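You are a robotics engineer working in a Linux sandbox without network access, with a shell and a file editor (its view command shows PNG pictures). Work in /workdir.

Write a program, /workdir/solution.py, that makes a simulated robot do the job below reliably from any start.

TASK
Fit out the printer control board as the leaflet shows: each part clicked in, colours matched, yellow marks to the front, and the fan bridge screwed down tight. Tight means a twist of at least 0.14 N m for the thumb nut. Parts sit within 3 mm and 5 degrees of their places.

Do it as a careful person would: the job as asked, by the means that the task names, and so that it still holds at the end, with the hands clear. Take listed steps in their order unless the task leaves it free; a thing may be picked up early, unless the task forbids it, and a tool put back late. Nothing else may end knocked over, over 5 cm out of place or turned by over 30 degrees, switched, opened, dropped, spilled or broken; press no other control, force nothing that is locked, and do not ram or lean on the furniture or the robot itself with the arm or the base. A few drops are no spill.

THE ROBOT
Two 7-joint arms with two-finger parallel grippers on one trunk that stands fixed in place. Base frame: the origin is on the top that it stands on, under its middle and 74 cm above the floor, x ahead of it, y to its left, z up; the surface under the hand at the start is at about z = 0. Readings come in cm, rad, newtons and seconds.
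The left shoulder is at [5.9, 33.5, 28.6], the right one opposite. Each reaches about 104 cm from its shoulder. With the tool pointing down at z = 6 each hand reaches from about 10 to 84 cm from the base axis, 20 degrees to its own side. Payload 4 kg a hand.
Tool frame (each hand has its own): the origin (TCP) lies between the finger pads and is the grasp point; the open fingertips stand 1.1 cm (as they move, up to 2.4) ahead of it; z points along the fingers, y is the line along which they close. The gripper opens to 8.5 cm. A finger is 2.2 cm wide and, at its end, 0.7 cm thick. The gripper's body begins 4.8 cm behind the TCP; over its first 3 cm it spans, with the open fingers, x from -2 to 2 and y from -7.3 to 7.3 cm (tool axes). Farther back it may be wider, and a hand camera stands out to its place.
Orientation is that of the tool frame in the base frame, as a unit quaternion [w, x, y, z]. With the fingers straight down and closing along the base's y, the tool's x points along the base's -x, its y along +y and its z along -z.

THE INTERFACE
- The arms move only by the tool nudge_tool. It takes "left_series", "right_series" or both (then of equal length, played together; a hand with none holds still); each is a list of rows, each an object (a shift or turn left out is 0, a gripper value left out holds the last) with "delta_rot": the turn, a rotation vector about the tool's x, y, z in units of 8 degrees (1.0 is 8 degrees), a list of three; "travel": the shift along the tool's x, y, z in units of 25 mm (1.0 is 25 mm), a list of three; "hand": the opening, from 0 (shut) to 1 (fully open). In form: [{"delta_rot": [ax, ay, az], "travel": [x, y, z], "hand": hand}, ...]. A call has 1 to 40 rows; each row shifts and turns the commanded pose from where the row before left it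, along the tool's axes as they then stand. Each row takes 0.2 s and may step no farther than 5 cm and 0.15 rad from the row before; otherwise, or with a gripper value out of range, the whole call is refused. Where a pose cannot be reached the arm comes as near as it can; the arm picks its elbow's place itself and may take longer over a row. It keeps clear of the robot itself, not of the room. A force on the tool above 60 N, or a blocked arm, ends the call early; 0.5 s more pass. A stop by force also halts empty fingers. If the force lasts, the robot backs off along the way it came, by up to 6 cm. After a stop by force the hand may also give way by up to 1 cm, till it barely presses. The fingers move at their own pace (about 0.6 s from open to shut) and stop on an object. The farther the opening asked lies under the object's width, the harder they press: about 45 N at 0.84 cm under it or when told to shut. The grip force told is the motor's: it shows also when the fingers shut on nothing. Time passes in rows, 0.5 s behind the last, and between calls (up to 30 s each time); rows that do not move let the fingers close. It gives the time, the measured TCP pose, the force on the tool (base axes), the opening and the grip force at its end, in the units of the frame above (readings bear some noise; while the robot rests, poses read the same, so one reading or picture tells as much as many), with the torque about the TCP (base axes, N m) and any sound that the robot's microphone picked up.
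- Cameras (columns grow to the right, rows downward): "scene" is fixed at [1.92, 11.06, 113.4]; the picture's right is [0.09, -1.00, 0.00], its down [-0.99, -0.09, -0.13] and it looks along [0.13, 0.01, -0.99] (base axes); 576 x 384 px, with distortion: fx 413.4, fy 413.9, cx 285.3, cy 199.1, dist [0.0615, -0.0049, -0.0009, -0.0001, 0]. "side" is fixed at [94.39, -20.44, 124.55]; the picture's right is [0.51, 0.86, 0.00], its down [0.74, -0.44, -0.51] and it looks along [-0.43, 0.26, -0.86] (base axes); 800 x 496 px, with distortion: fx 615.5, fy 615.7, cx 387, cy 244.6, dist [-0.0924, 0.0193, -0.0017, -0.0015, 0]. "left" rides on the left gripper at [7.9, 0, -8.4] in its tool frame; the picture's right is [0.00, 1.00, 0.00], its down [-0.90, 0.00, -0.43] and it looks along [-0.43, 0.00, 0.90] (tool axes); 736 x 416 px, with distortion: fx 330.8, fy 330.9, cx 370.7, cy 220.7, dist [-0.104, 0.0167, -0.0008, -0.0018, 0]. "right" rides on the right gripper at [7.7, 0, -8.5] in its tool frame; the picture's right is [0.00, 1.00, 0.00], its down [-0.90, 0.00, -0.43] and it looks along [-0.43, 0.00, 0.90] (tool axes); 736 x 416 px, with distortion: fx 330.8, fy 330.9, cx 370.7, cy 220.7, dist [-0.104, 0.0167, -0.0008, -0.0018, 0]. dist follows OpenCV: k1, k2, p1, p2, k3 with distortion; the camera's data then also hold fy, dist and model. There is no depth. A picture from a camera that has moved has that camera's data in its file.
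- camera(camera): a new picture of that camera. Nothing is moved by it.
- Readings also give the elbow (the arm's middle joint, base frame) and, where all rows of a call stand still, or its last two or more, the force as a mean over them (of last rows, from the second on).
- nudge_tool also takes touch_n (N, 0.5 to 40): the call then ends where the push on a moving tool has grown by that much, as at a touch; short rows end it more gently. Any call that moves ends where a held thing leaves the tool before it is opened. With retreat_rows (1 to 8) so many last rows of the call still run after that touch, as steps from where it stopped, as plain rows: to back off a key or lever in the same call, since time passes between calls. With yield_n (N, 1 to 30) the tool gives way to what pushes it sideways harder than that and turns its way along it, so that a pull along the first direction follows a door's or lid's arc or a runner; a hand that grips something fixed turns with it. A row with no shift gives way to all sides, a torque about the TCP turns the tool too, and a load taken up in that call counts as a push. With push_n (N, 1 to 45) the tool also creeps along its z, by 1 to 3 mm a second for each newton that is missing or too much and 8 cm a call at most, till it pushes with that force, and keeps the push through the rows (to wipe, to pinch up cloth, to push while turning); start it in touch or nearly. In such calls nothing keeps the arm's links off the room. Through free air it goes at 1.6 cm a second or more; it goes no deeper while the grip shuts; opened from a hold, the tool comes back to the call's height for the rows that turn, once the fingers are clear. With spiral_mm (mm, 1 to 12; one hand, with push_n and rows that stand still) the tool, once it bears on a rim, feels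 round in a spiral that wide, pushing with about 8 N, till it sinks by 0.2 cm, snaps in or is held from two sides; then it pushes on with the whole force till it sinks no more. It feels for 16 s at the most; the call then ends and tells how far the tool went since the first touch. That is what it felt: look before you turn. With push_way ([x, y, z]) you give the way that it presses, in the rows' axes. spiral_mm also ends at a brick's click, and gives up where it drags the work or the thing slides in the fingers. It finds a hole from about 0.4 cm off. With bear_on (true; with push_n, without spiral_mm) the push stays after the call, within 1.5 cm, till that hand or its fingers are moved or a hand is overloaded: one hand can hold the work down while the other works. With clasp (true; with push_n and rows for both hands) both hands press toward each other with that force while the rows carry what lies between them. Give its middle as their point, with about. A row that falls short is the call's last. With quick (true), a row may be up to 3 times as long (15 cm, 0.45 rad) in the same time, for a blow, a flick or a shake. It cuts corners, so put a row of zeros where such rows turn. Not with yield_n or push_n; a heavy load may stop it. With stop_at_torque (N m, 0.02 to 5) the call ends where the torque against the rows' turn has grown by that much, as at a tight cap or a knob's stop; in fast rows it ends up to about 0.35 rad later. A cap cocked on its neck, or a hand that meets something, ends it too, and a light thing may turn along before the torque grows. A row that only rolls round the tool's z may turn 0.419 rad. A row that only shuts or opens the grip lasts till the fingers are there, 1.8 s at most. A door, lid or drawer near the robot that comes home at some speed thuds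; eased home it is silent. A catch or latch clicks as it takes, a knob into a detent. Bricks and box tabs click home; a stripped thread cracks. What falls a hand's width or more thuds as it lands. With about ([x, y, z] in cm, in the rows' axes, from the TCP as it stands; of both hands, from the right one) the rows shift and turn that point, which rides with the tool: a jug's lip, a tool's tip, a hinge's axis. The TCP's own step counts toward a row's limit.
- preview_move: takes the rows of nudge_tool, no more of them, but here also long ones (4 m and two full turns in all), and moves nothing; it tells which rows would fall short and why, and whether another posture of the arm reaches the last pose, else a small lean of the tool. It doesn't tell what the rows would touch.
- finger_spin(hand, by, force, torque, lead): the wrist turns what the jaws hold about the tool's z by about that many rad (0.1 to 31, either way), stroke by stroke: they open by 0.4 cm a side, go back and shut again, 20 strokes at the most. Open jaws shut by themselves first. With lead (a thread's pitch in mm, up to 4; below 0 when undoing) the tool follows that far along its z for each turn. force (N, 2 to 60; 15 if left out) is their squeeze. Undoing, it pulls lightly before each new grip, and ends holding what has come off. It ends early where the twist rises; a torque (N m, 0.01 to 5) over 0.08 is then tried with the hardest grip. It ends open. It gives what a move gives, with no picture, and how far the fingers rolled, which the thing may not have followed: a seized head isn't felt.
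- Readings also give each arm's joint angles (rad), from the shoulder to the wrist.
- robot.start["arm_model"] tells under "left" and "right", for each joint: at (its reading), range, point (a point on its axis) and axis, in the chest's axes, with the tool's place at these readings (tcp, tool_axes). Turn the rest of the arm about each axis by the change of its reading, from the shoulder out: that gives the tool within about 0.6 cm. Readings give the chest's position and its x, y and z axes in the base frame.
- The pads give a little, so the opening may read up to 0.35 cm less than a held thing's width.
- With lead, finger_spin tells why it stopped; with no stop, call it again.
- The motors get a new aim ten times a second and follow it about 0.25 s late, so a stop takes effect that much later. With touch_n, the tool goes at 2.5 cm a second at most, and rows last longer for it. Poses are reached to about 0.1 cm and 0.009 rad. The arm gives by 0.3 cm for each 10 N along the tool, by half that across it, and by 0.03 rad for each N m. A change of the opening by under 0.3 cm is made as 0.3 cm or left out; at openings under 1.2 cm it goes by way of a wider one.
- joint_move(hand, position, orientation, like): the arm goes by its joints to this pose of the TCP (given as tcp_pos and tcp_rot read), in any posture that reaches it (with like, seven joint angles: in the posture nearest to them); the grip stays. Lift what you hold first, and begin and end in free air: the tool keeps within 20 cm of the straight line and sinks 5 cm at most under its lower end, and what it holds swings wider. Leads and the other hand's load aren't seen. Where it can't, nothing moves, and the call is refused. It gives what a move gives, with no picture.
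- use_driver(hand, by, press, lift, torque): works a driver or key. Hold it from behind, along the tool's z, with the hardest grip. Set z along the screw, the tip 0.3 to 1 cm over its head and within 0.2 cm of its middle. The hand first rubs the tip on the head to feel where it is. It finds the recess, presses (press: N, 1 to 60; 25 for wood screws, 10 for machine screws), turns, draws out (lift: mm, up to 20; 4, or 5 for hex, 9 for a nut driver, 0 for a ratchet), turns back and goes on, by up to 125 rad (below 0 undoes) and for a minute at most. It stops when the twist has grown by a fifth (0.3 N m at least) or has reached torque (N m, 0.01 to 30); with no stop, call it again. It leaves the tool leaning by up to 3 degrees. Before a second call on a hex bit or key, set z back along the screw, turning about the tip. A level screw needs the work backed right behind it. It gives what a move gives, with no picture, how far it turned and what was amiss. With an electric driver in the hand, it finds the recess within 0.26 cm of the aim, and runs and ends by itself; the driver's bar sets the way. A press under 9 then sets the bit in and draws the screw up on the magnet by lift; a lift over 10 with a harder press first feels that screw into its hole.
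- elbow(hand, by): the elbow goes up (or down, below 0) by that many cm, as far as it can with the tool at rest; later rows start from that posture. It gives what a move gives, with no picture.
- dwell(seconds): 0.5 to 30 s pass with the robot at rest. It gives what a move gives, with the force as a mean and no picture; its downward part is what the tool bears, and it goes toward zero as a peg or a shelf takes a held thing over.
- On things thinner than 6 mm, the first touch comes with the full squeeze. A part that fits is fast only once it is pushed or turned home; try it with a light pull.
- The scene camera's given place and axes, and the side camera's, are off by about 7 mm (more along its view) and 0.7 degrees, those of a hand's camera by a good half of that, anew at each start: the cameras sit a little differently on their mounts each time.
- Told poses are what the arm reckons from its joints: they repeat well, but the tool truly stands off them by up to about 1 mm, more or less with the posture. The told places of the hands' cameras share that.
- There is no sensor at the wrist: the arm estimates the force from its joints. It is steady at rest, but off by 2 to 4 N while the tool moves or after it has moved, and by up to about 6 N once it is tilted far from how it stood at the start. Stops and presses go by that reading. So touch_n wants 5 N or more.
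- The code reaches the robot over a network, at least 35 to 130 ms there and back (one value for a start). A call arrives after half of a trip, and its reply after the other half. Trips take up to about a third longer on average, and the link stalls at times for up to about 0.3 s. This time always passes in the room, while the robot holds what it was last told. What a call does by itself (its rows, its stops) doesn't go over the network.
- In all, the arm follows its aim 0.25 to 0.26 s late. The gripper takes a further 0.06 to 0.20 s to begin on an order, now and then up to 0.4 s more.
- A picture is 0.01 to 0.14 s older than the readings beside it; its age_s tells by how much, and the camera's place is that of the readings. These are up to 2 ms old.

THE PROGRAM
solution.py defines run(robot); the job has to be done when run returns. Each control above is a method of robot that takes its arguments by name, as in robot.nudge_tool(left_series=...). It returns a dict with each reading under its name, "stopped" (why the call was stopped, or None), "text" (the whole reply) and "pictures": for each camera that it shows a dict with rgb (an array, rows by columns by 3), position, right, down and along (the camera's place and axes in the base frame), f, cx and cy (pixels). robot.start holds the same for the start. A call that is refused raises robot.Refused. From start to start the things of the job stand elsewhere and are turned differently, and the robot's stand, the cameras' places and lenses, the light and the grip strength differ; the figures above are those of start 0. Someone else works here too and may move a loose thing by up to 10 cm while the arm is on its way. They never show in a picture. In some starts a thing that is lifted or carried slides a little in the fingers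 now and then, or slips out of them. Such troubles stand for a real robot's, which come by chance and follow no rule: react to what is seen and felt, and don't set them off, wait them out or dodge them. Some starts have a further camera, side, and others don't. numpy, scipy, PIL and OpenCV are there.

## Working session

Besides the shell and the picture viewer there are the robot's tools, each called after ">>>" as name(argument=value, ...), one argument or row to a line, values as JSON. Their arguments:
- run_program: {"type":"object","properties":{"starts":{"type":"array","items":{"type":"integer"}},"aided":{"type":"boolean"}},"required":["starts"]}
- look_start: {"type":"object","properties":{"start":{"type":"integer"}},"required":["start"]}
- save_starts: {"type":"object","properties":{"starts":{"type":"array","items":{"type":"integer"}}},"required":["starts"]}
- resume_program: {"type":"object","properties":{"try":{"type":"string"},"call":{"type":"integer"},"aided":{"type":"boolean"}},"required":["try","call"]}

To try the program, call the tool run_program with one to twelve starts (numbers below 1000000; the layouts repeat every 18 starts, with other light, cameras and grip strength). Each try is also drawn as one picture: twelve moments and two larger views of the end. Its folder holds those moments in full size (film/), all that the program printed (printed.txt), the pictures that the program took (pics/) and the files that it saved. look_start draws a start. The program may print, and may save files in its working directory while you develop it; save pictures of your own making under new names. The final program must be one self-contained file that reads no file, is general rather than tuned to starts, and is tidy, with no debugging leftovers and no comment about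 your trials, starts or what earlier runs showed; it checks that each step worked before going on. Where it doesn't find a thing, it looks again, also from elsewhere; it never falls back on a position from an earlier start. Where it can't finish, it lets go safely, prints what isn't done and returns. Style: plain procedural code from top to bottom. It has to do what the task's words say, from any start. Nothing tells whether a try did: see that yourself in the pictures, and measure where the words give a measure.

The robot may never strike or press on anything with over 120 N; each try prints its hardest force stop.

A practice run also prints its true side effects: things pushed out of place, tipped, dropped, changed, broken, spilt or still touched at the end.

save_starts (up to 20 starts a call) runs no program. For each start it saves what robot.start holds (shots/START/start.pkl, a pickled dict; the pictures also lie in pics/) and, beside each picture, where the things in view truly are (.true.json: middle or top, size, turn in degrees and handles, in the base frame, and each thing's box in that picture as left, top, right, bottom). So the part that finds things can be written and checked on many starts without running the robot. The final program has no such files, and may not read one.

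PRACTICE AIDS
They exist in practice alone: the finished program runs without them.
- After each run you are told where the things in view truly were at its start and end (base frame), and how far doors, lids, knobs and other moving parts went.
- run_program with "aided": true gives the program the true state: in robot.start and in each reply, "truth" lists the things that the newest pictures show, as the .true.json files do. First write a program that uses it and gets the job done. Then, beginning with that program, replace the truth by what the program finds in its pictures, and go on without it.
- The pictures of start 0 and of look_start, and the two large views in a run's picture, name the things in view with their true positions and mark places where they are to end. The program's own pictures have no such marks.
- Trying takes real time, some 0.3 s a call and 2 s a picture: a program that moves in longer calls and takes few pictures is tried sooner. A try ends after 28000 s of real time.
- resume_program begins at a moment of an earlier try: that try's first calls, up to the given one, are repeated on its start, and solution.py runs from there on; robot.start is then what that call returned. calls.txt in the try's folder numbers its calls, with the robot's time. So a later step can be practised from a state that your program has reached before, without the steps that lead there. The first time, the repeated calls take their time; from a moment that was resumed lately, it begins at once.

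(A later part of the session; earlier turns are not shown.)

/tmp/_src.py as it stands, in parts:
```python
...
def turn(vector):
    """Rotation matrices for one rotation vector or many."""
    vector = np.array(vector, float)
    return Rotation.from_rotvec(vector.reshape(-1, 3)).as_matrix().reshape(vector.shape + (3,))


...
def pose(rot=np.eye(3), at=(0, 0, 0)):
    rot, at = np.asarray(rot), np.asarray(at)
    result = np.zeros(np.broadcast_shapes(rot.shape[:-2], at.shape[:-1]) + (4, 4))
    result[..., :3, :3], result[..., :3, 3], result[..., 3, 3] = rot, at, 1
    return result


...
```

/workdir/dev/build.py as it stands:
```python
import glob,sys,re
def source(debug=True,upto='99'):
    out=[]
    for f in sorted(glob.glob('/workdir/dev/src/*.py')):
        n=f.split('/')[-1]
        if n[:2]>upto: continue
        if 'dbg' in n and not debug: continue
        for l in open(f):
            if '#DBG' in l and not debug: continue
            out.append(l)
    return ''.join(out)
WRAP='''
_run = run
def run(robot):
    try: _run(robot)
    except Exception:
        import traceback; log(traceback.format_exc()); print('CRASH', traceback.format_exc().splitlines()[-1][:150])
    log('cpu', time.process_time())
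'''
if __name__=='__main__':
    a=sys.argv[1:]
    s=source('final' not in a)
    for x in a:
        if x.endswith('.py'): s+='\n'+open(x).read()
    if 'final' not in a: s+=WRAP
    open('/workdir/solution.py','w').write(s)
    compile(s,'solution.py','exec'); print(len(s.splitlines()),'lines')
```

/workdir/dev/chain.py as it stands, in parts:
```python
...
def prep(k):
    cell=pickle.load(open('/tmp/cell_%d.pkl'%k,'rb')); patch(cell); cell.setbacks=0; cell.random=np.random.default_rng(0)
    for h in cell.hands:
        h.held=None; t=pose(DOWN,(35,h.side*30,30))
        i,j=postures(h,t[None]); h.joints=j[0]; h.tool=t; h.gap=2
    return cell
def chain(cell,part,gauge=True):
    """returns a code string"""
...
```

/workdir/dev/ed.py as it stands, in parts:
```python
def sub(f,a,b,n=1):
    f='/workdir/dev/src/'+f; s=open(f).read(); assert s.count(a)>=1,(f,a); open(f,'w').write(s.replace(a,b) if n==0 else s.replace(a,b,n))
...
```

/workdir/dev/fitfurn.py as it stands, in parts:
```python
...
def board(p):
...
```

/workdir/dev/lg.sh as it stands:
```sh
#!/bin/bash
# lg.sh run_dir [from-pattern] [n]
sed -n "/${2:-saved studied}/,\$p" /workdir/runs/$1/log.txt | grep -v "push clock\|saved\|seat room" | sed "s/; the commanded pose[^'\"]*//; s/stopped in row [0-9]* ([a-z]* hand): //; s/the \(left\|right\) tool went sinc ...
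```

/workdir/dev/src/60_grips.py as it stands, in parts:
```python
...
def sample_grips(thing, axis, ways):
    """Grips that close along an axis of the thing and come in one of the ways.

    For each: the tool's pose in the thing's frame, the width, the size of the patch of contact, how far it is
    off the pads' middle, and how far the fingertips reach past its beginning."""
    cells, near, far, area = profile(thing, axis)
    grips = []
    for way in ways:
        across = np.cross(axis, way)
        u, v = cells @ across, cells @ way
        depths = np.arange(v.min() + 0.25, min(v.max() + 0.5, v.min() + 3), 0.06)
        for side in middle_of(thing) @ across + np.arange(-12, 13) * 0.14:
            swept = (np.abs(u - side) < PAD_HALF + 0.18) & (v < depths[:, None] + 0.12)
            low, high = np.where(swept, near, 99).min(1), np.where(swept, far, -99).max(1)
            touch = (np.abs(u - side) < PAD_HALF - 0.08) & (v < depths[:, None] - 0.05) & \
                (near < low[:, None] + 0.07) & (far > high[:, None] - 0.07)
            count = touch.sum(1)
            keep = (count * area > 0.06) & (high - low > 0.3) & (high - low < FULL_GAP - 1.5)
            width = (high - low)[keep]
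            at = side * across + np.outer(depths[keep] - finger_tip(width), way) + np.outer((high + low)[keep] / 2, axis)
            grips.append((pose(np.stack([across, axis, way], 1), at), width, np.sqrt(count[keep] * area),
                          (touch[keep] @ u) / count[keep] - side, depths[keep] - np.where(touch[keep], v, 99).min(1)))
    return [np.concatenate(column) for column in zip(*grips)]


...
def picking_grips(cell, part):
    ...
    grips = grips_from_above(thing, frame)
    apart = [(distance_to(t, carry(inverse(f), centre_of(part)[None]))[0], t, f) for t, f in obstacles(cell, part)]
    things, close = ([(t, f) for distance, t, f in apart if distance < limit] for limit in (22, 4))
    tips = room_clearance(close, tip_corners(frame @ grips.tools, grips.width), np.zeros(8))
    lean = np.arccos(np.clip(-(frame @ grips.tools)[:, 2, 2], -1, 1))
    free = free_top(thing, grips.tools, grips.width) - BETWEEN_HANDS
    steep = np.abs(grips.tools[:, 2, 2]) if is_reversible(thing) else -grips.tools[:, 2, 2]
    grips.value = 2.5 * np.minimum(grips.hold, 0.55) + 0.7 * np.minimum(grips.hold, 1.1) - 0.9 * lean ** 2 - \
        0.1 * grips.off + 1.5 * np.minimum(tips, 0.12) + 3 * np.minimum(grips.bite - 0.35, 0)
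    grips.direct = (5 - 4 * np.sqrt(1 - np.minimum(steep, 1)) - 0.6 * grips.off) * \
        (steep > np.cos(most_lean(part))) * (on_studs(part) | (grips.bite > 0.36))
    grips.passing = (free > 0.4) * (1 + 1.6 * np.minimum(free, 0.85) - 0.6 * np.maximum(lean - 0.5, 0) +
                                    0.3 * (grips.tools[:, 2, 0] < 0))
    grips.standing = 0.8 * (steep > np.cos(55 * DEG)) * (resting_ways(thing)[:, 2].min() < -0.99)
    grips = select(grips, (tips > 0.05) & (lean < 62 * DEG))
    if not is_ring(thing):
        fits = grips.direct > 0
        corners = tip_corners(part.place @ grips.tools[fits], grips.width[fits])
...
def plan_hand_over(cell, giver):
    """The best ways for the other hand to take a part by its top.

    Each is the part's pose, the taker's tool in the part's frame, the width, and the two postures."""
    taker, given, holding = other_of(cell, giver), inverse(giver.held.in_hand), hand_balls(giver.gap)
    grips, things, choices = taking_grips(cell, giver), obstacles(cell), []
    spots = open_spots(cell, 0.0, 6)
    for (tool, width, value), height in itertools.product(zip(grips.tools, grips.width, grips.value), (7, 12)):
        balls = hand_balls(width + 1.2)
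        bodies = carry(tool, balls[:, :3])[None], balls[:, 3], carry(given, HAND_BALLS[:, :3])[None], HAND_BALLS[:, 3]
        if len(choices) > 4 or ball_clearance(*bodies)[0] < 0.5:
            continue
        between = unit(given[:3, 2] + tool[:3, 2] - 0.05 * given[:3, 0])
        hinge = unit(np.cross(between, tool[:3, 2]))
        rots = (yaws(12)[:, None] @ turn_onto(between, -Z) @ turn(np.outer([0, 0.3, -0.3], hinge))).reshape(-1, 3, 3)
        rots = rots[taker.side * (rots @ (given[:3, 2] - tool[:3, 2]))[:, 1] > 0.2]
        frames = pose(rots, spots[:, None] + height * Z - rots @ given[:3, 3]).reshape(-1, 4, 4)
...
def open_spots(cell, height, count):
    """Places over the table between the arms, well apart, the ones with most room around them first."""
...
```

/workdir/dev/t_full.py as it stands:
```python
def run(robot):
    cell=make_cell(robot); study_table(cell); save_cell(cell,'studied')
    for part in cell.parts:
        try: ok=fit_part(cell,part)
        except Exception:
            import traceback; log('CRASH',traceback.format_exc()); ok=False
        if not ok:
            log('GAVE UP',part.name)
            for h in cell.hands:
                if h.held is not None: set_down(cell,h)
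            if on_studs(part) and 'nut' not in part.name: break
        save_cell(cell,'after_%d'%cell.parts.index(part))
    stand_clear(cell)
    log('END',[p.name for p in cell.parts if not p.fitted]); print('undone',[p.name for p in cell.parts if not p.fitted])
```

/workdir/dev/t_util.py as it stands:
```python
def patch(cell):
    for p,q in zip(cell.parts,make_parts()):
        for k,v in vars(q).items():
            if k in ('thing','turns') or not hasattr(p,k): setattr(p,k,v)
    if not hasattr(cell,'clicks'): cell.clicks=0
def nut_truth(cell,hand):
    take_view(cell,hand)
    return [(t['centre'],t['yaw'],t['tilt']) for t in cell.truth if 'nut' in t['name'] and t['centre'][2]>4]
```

```bash
cd /workdir/dev; export OMP_NUM_THREADS=1; cat chain2.py; cat > /tmp/e.py <<'EOF'
from ed import *
f='60_grips.py'
sub(f,'''    for (tool, width, value), height in itertools.product(zip(grips.tools, grips.width, grips.value), (7, 12)):
''','''    options = itertools.product(zip(grips.tools, grips.width, grips.value), (7, 12, 19, 27))
    for (tool, width, value), height in sorted(options, key=lambda option: option[1] > 15):
''')
sub(f,'np.arange(-12, 13) * 0.14:','np.arange(-12, 13) * max(0.14, np.ptp(u) / 64):')
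sub(f,'''        0.1 * grips.off + 1.5 * np.minimum(tips, 0.12) + 3 * np.minimum(grips.bite - 0.35, 0)
''','''        0.1 * grips.off + 1.5 * np.minimum(tips, 0.12) + 3 * np.minimum(grips.bite - 0.35, 0) - \\
        0.2 * np.maximum(np.abs(grips.tools[:, 0, 3]) - 1.7, 0)
''')
EOF
PYTHONPATH=. python3 /tmp/e.py; cat > /tmp/q.py <<'EOF'
import sys; sys.path.insert(0,'/workdir/dev')
from chain import *
import lib
for k in map(int,sys.argv[1:]):
    cell=prep(k)
    for p in cell.parts[:-3]: p.frame=cell.board@p.place; p.fitted=True
    p=cell.parts[-3]
    lib.log=print
    print(k,chain(cell,p))
    spot=open_spots(cell,0.,2)[0]
    p.frame=pose(turn(0.3*Z)@turn(np.pi*X),spot+1.41*Z)
    t0=time.time(); print(k,'flipped',chain(cell,p),time.time()-t0)
    p.frame=cell.board@p.place; p.fitted=True
    p=cell.parts[-1]; p.frame=pose(turn(np.pi*X),spot+1.3*Z); print(k,'nut flipped',chain(cell,p))
EOF
python3 /tmp/q.py 11 3 2>&1 | cut -c1-230
```

```text
from chain import *
cell=prep(0); t0=time.time()
for k in map(int,sys.argv[1:]):
    for j,p in enumerate(cell.parts):
        p.frame=cell.board@p.place if j<k else None
    part=cell.parts[k]; o=[]
    for way in resting_ways(part.thing)[:: 1]:
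        if is_ring(part.thing) and abs(way[2])<0.99 and any(abs(way[2]-w)<0.02 for w,_ in o): continue
        part.frame=squared_up(part.thing,pose(turn(0.6*Z)@turn_onto(way,-Z),np.array([33,32,(corners_of(part.thing)@way).max()])))
        part.failed_grips=[]
        o.append((way[2],'%s:%s'%(way.round(1).tolist(),chain(cell,part,False))))
    print(part.name,[x for _,x in o],'%.0f'%(time.time()-t0),flush=True)
   pick plan right value 8.520868909849968 hold 0.9689866575288512 bite 0.3788639834217524 direct 4.997625498635852 pass 0.0 w 4.4000015 5.500001525878906 lean 0.06329351881685019 jaw [0. 1. 0.] way [-0. -0. -1.] 8
11 r
   pick plan left value 5.66787975367995 hold 0.559444707565438 bite 0.35790752200976905 direct -0.0 pass 2.484532519383851 w 4.4000015 5.500001525878906 lean 13.000000000000053 jaw [-0. -1. -0.] way [-0.225  0.     0.974] 8
   hand-over plan bite [0.85 0.85] w [4. 4.] [5.649 5.649] 25 [32.    26.023 18.867] tip z [-2.884  0.     0.502] jaw [ 0. -1.  0.]
11 flipped lh0.9^ 3.05079984664917
   pick plan right value 4.921727998340627 hold 0.41428932673958774 bite 0.30999999999999994 direct -0.0 pass 2.435097760021348 w 1.1588974 2.258897399902344 lean 0.0 jaw [0. 1. 0.] way [0. 0. 1.] 8
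   hand-over plan bite [0.67 0.67] w [2.149 2.149] [4.569 4.569] 25 [35.    18.086 19.   ] tip z [0.    0.    0.609] jaw [-0. -1.  0.]
11 nut flipped rh0.7^
   pick plan right value 8.544316895259731 hold 0.9689866575288512 bite 0.3788639834217524 direct 4.997625498635852 pass 0.0 w 4.4000015 5.500001525878906 lean 1.6976248772501183 jaw [ 0. -1.  0.] way [ 0.  0. -1.] 8
3 r
   pick plan left value 5.667933819223598 hold 0.559444707565438 bite 0.35790752200976905 direct -0.0 pass 2.484532519383851 w 4.4000015 5.500001525878906 lean 13.000000000000053 jaw [-0. -1. -0.] way [-0.225  0.     0.974] 8
   hand-over plan bite [0.85 0.85] w [4. 4.] [5.649 5.649] 25 [32.    26.023 18.867] tip z [-2.884  0.     0.502] jaw [ 0. -1.  0.]
3 flipped lh0.9^ 3.3422787189483643
   pick plan right value 4.92169098351727 hold 0.41428932673958774 bite 0.30999999999999994 direct -0.0 pass 2.435097760021348 w 1.1588974 2.258897399902344 lean 0.0 jaw [0. 1. 0.] way [0. 0. 1.] 8
   hand-over plan bite [0.67 0.67] w [2.149 2.149] [4.569 4.569] 25 [ 38.997 -24.274  19.617] tip z [0.    0.    0.609] jaw [-0. -1.  0.]
3 nut flipped rh0.7^
```

```bash
cd /workdir/dev; export OMP_NUM_THREADS=1; (python3 chain.py 0 1 2 3 4 5 6 7 8 > /tmp/c1.txt 2>&1 &); sleep 2; python3 chain.py 9 10 11 12 13 14 15 16 17; sleep 20; cat /tmp/c1.txt
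```

```text
9 rh0.8g2 rh0.8g2 l55Dlg2 lh0.8g3 lh0.8g2 lg2 lh0.5g1 lDlg1 lh1.0g2 rh1.0^g2 l r r l rh0.7^ 55s
10 lh0.8g2 lh0.8g2 lh0.8g2 lh0.8g3 lh0.8g2 lg2 rh0.5g1 rh0.5g1 lh1.0g2 lh1.0g1 r r r l rDl 47s
11 lh0.8g2 lh0.8g2 lh0.8g2 rh0.8g3 rh0.8g2 lg2 rDrh0.5g1 rh0.5g1 rh1.0g2 rh1.0g1 r r r l rh0.7^ 48s
12 lh0.8g2 lh0.8g2 lh0.8g2 rh0.8g3 lh0.8g2 l41Drg2 lh0.5g1 lDlh0.5g1 lh1.0g2 rh1.0g1 r l r r lh0.7^ 35s
13 l55Drg2 rh0.8g2 l55h0.8^g2 lh0.8g3 l42Drg2 lDrg2 lh0.5g1 r42g9 lh1.0g2 lh1.0g1 r l r r lh0.7^ 37s
14 lh0.8g2 lh0.8g2 lh0.8g2 lh0.8g3 lh0.8g2 lg2 rh0.5g1 rh0.5g1 rh1.0g2 r42Dlg2 l r r l rh0.8 38s
15 rh0.8g2 lh0.8g2 rh0.8g2 lh0.8g3 lh0.8g2 lg2 rh0.5g1 lh0.5g1 rh1.0g2 rh0.5g1 l r r r rh0.7^ 38s
16 lh0.8g2 lh0.7g2 rh0.8g2 rh0.8g3 l42Drg2 rg2 lDrh0.5g1 rDlh0.5g1 rh1.0^g2 rDr55g3 l l l r rh0.8^ 64s
17 lh0.8g2 rh0.8g2 lh0.8g2 lh0.8g3 l42h0.5^g2 rg2 r42Dlh0.5g1 lh0.5g1 lh1.0g2 l42Drg2 r r r r rh0.8 49s
0 lh0.8g2 rh0.8g2 lh0.8g2 lh0.8g3 l41h0.5^g2 lg2 rh0.5g1 rh0.5g1 lh1.0g2 lh1.0g1 l r r r lh0.7^ 48s
1 l41h0.8g2 lh0.8g2 N lh0.8g3 l41Drg2 lDrg2 rDlh0.5g1 rDlh0.5g1 lh1.0g2 lh1.0^g2 r r r rh0.8^ l 49s
2 lh0.8g2 lh0.8g2 lh0.8^g2 lh0.8g3 rh0.8g2 lg- rDrh0.5g1 rh0.5g1 rh1.0g2 lDr55g3 r r r lh0.7^ lh0.7^ 45s
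3 lh0.8g2 l54Drg2 lh0.8g2 lh0.8g3 rh0.8g2 lg2 lh0.5g1 lh0.5g1 rh1.0g2 lh1.0^g1 r r r l rh0.7^ 40s
4 l54Drg2 rh0.8g2 lh0.8g2 rh0.8g3 lh0.8g2 lDrg2 rh0.5g1 lh0.5g1 r42Drg2 lh1.0^g1 r l l lh0.7^ lh0.7^ 39s
5 lh0.8g2 lh0.8g2 rh0.8g2 lh0.8g3 lDlh0.8g2 lg2 lh0.5g1 lDlg1 lh1.0g2 rh1.0^g2 r r r l l 35s
6 rh0.8g2 lh0.8g2 lh0.8g2 lh0.8g3 lh0.6g2 lg2 lh0.5g1 rh0.5g1 lh1.0g2 rh1.0g1 r42h0.0^ l r r l 36s
7 lh0.8g2 lh0.8g2 lh0.8g2 rh0.8g3 l42Dlg2 rg2 lDlh0.5g1 lh0.5g1 rh1.0g2 lh1.0g1 r r r l lh0.7^ 59s
8 lh0.8g2 lh0.8g2 lh0.8g2 lh0.8g3 rh0.8g2 rg2 rDlh0.5g1 lDlg1 rh1.0g2 rh1.0g1 l l r r r 51s
```

```bash
cd /workdir/dev; W=190 ./lg.sh 018_start107 "==== red fuse" 16; W=190 ./lg.sh 018_start109 "==== orange" 22; W=190 ./lg.sh 018_start109 "==== processor" 18;  W=190 ./lg.sh 018_start102 "==== fan" 22
```

```text
[2798] ==== red fuse
[2804] looked right 2 [ 9.73 -1.54 0.21] tilt 86.68 colours 3.90 edges 0.95
[2804] pick plan right value 2.13 hold 0.29 bite 0.34 direct -0.00 pass -0.00 w 1.91 3.01 lean 42.00 jaw [-1. 0. -0.] way [0. 0.78 0.62] 8
[2810] before grip [0.07 0.02 0. ] 1.81 0.85
[2817] grip right 1.85 for 1.91
[2819] in hand [ 0.05 -0. 0. ] [ 0.01 -0.13 0.02] colours 1.31 edges 0.59 [2.9 2.42]
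[2819] hand-over plan bite [] w [] [] 0
[2827] reply {'stopped': "the force on the tool changed by as much as was asked's line, as far along as the tool got"}
[2828] set down [ 31.72 -26.04 0.2 ]
[2835] looked right 2 [ 31.64 -26.03 0.21] tilt 86.68 colours 3.68 edges 0.93
[2835] pick plan right value 3.60 hold 0.58 bite 0.37 direct 0.00 pass -0.00 w 1.91 3.01 lean 0.00 jaw [-1. -0. -0.] way [ 0. 1. -0.06] 8
[2840] before grip [-0.01 0.03 0. ] 4.57 0.96
[2847] grip right 1.88 for 1.91
[2850] in hand [ 0.11 -0.01 0. ] [-0.01 0.05 -0.02] colours 3.16 edges 0.61 [4.78 4.2 ]
[2850] hand-over plan bite [] w [] [] 0
[2855] set down [ 46.82 -22.99 0.2 ]
[2916] ==== orange terminal block
[2921] looked right 2 [ 11.4 -15.94 0.7 ] tilt 90.00 colours 3.54 edges 0.54
[2921] pick plan right value 5.67 hold 0.46 bite 0.44 direct 0.00 pass 2.66 w 1.33 2.43 lean 13.00 jaw [1. 0. 0.] way [ 0. -0.97 0.22] 8
[2931] before grip [-0.06 -0.03 0. ] 2.98 0.54
[2937] grip right 1.32 for 1.33
[2940] in hand [-0.14 -0. -0.02] [-0. 3.69 -0. ] colours 2.03 edges 0.89 [2.85 3.34]
[2940] hand-over plan bite [0.91 0.91 0.91] w [1.51 1.51 1.4 ] [6.29 5.69 5.69] 25 [37.98 21.71 6.65] tip z [0. 0. 0.46] jaw [1. 0. 0.]
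[2953] offered [ 0.06 -0.11 -0.01] [ 0.1 -3.17 0.13] colours 2.15 edges 0.85 [4.13 3.6 1.8 2.14 1.8 ]
[2961] grip left 1.52 for 1.51
[2964] in hand [-0.07 0. 0. ] [-0.01 -4.06 0.02] colours 2.11 edges 0.41 [2.59 2.71]
[2964] hand-over plan bite [] w [] [] 0
[2974] set down [35.09 0.96 1.28]
[2982] looked left 2 [35.15 0.92 1.11] tilt 0.00 colours 2.14 edges 0.74
[2982] pick plan left value 9.22 hold 1.12 bite 0.85 direct 4.99 pass 0.00 w 1.51 2.61 lean 0.00 jaw [1. 0. 0.] way [ 0. -0. -1.] 8
[2989] before grip [ 0. -0. 0.] 2.12 0.61
[2994] grip left 1.52 for 1.51
[2996] in hand [-0.03 0. 0. ] [-0. -0.58 -0.01] colours 1.53 edges 0.33 [2.73 2.02]
[3001] board seen [-0.01 0.01 -0. ] [-0. -0. -0.] 0.65
[3006] push 8 {} sank 0.39 [ 1.5 -1. 4.2]
[3006] gauge -0.01 at [ 5.7 -2.9 0.81]
[3014] push 7 {} sank 0.42 [ 1. -1.5 3.7]
[3016] push 13 {} sank 0.58 [-0.6 -2. 8. ]
[2397] ==== processor module
[2402] looked left 2 [18.26 39.46 0.65] tilt 0.00 colours 2.43 edges 0.95
[2402] pick plan left value 4.39 hold 0.86 bite 0.97 direct 0.00 pass 0.00 w 1.80 2.90 lean 27.00 jaw [1. 0. 0.] way [ 0. 0.45 -0.89] 4
[2410] before grip [ 0.06 -0.04 0. ] 2.83 0.99
[2416] grip left 1.75 for 1.80
[2418] in hand [-0.01 0.01 -0.02] [-0.05 -0.14 0.13] colours 2.72 edges 0.99 [4.91 4.16]
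[2418] hand-over plan bite [] w [] [] 0
[2428] set down [37.83 -4.95 0.91]
[2436] looked left 2 [37.9 -4.96 0.65] tilt 0.00 colours 2.48 edges 0.92
[2436] pick plan left value 4.81 hold 1.00 bite 0.49 direct 0.00 pass 0.00 w 1.80 2.90 lean 0.00 jaw [1. 0. 0.] way [ 0. -0. -1.] 8
[2443] before grip [-0.01 0.01 0. ] 2.63 0.86
[2449] grip left 1.75 for 1.80
[2452] in hand [ 0.07 0. -0. ] [-0.01 -0.31 -0.04] colours 1.59 edges 0.61 [3.2 2.51]
[2452] hand-over plan bite [] w [] [] 0
[2462] set down [ 28.98 -16.96 0.67]
[2474] looked right 2 [ 29. -16.87 0.65] tilt 0.00 colours 1.90 edges 0.80
[2474] pick plan right value 8.45 hold 0.54 bite 0.37 direct 5.00 pass 0.00 w 4.45 5.55 lean 0.00 jaw [0. 1. 0.] way [-0. -0. -1.] 8
[2482] before grip [0.04 0.02 0. ] 2.42 0.75
[2789] ==== fan bridge
[2794] looked right 2 [ 40.65 -19.45 1.52] tilt 10.14 colours 2.58 edges 0.91
[2794] pick plan right value 8.94 hold 0.97 bite 0.38 direct 5.00 pass 0.00 w 4.40 5.50 lean 10.14 jaw [0. 1. 0.] way [-0. -0. -1.] 8
[2800] before grip [0. 0.02 0. ] 2.89 0.95
[2805] grip right 4.40 for 4.40
[2808] in hand [-0. 0.02 -0.03] [ 0.11 0.23 -0.15] colours 3.32 edges 0.93 [5.42 4.7 ]
[2819] reply {'stopped': 'the held thing left the tool'}
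[2819] SLIPPED Slipped()
[2819] search fan bridge [34.01 19.26 0. ]
[2834] looked left 2 [34.14 19.18 5.72] tilt 0.55 colours 4.14 edges 0.79
[2834] pick plan left value 9.02 hold 0.97 bite 0.38 direct 5.00 pass 0.00 w 4.40 5.50 lean 0.55 jaw [0. 1. 0.] way [-0. -0. -1.] 8
[2842] before grip [ 0.01 -0.04 -0. ] 3.13 0.84
[2848] grip left 4.40 for 4.40
[2850] in hand [-0.03 0.01 -0. ] [ 0.06 -0.16 -0.07] colours 2.76 edges 0.82 [4.68 3.87]
[2852] board seen [-0.01 0.03 0. ] [-0. -0. -0.01] 0.72
[2858] reply {'stopped': "the force on the tool changed by as much as was asked's line, as far along as the tool got"}
[2859] touch at [-0.04 0.03 0.27]
[2868] reply {'stopped': 'it sank and bears again, or is held from two sides', 'went': [-0.08, 0.14, -0.23]}
[2869] push 10 {'spiral_mm': 4} sank 0.30 [ 1.3 -1. 1. ]
[2869] sunk to [-0.18 -0.09 -0.03] of 1.35
[2872] in place [ 0. 0.07 -0.02] colours 2.97 edges 0.82 True
[2872] ==== left thumb nut
```

```bash
cd /workdir/dev; python3 build.py t_full.py; rm -rf /tmp/src_019; cp -r src /tmp/src_019; rm -f ../runs/014_start*/dump.pkl
```

```text
2546 lines
```

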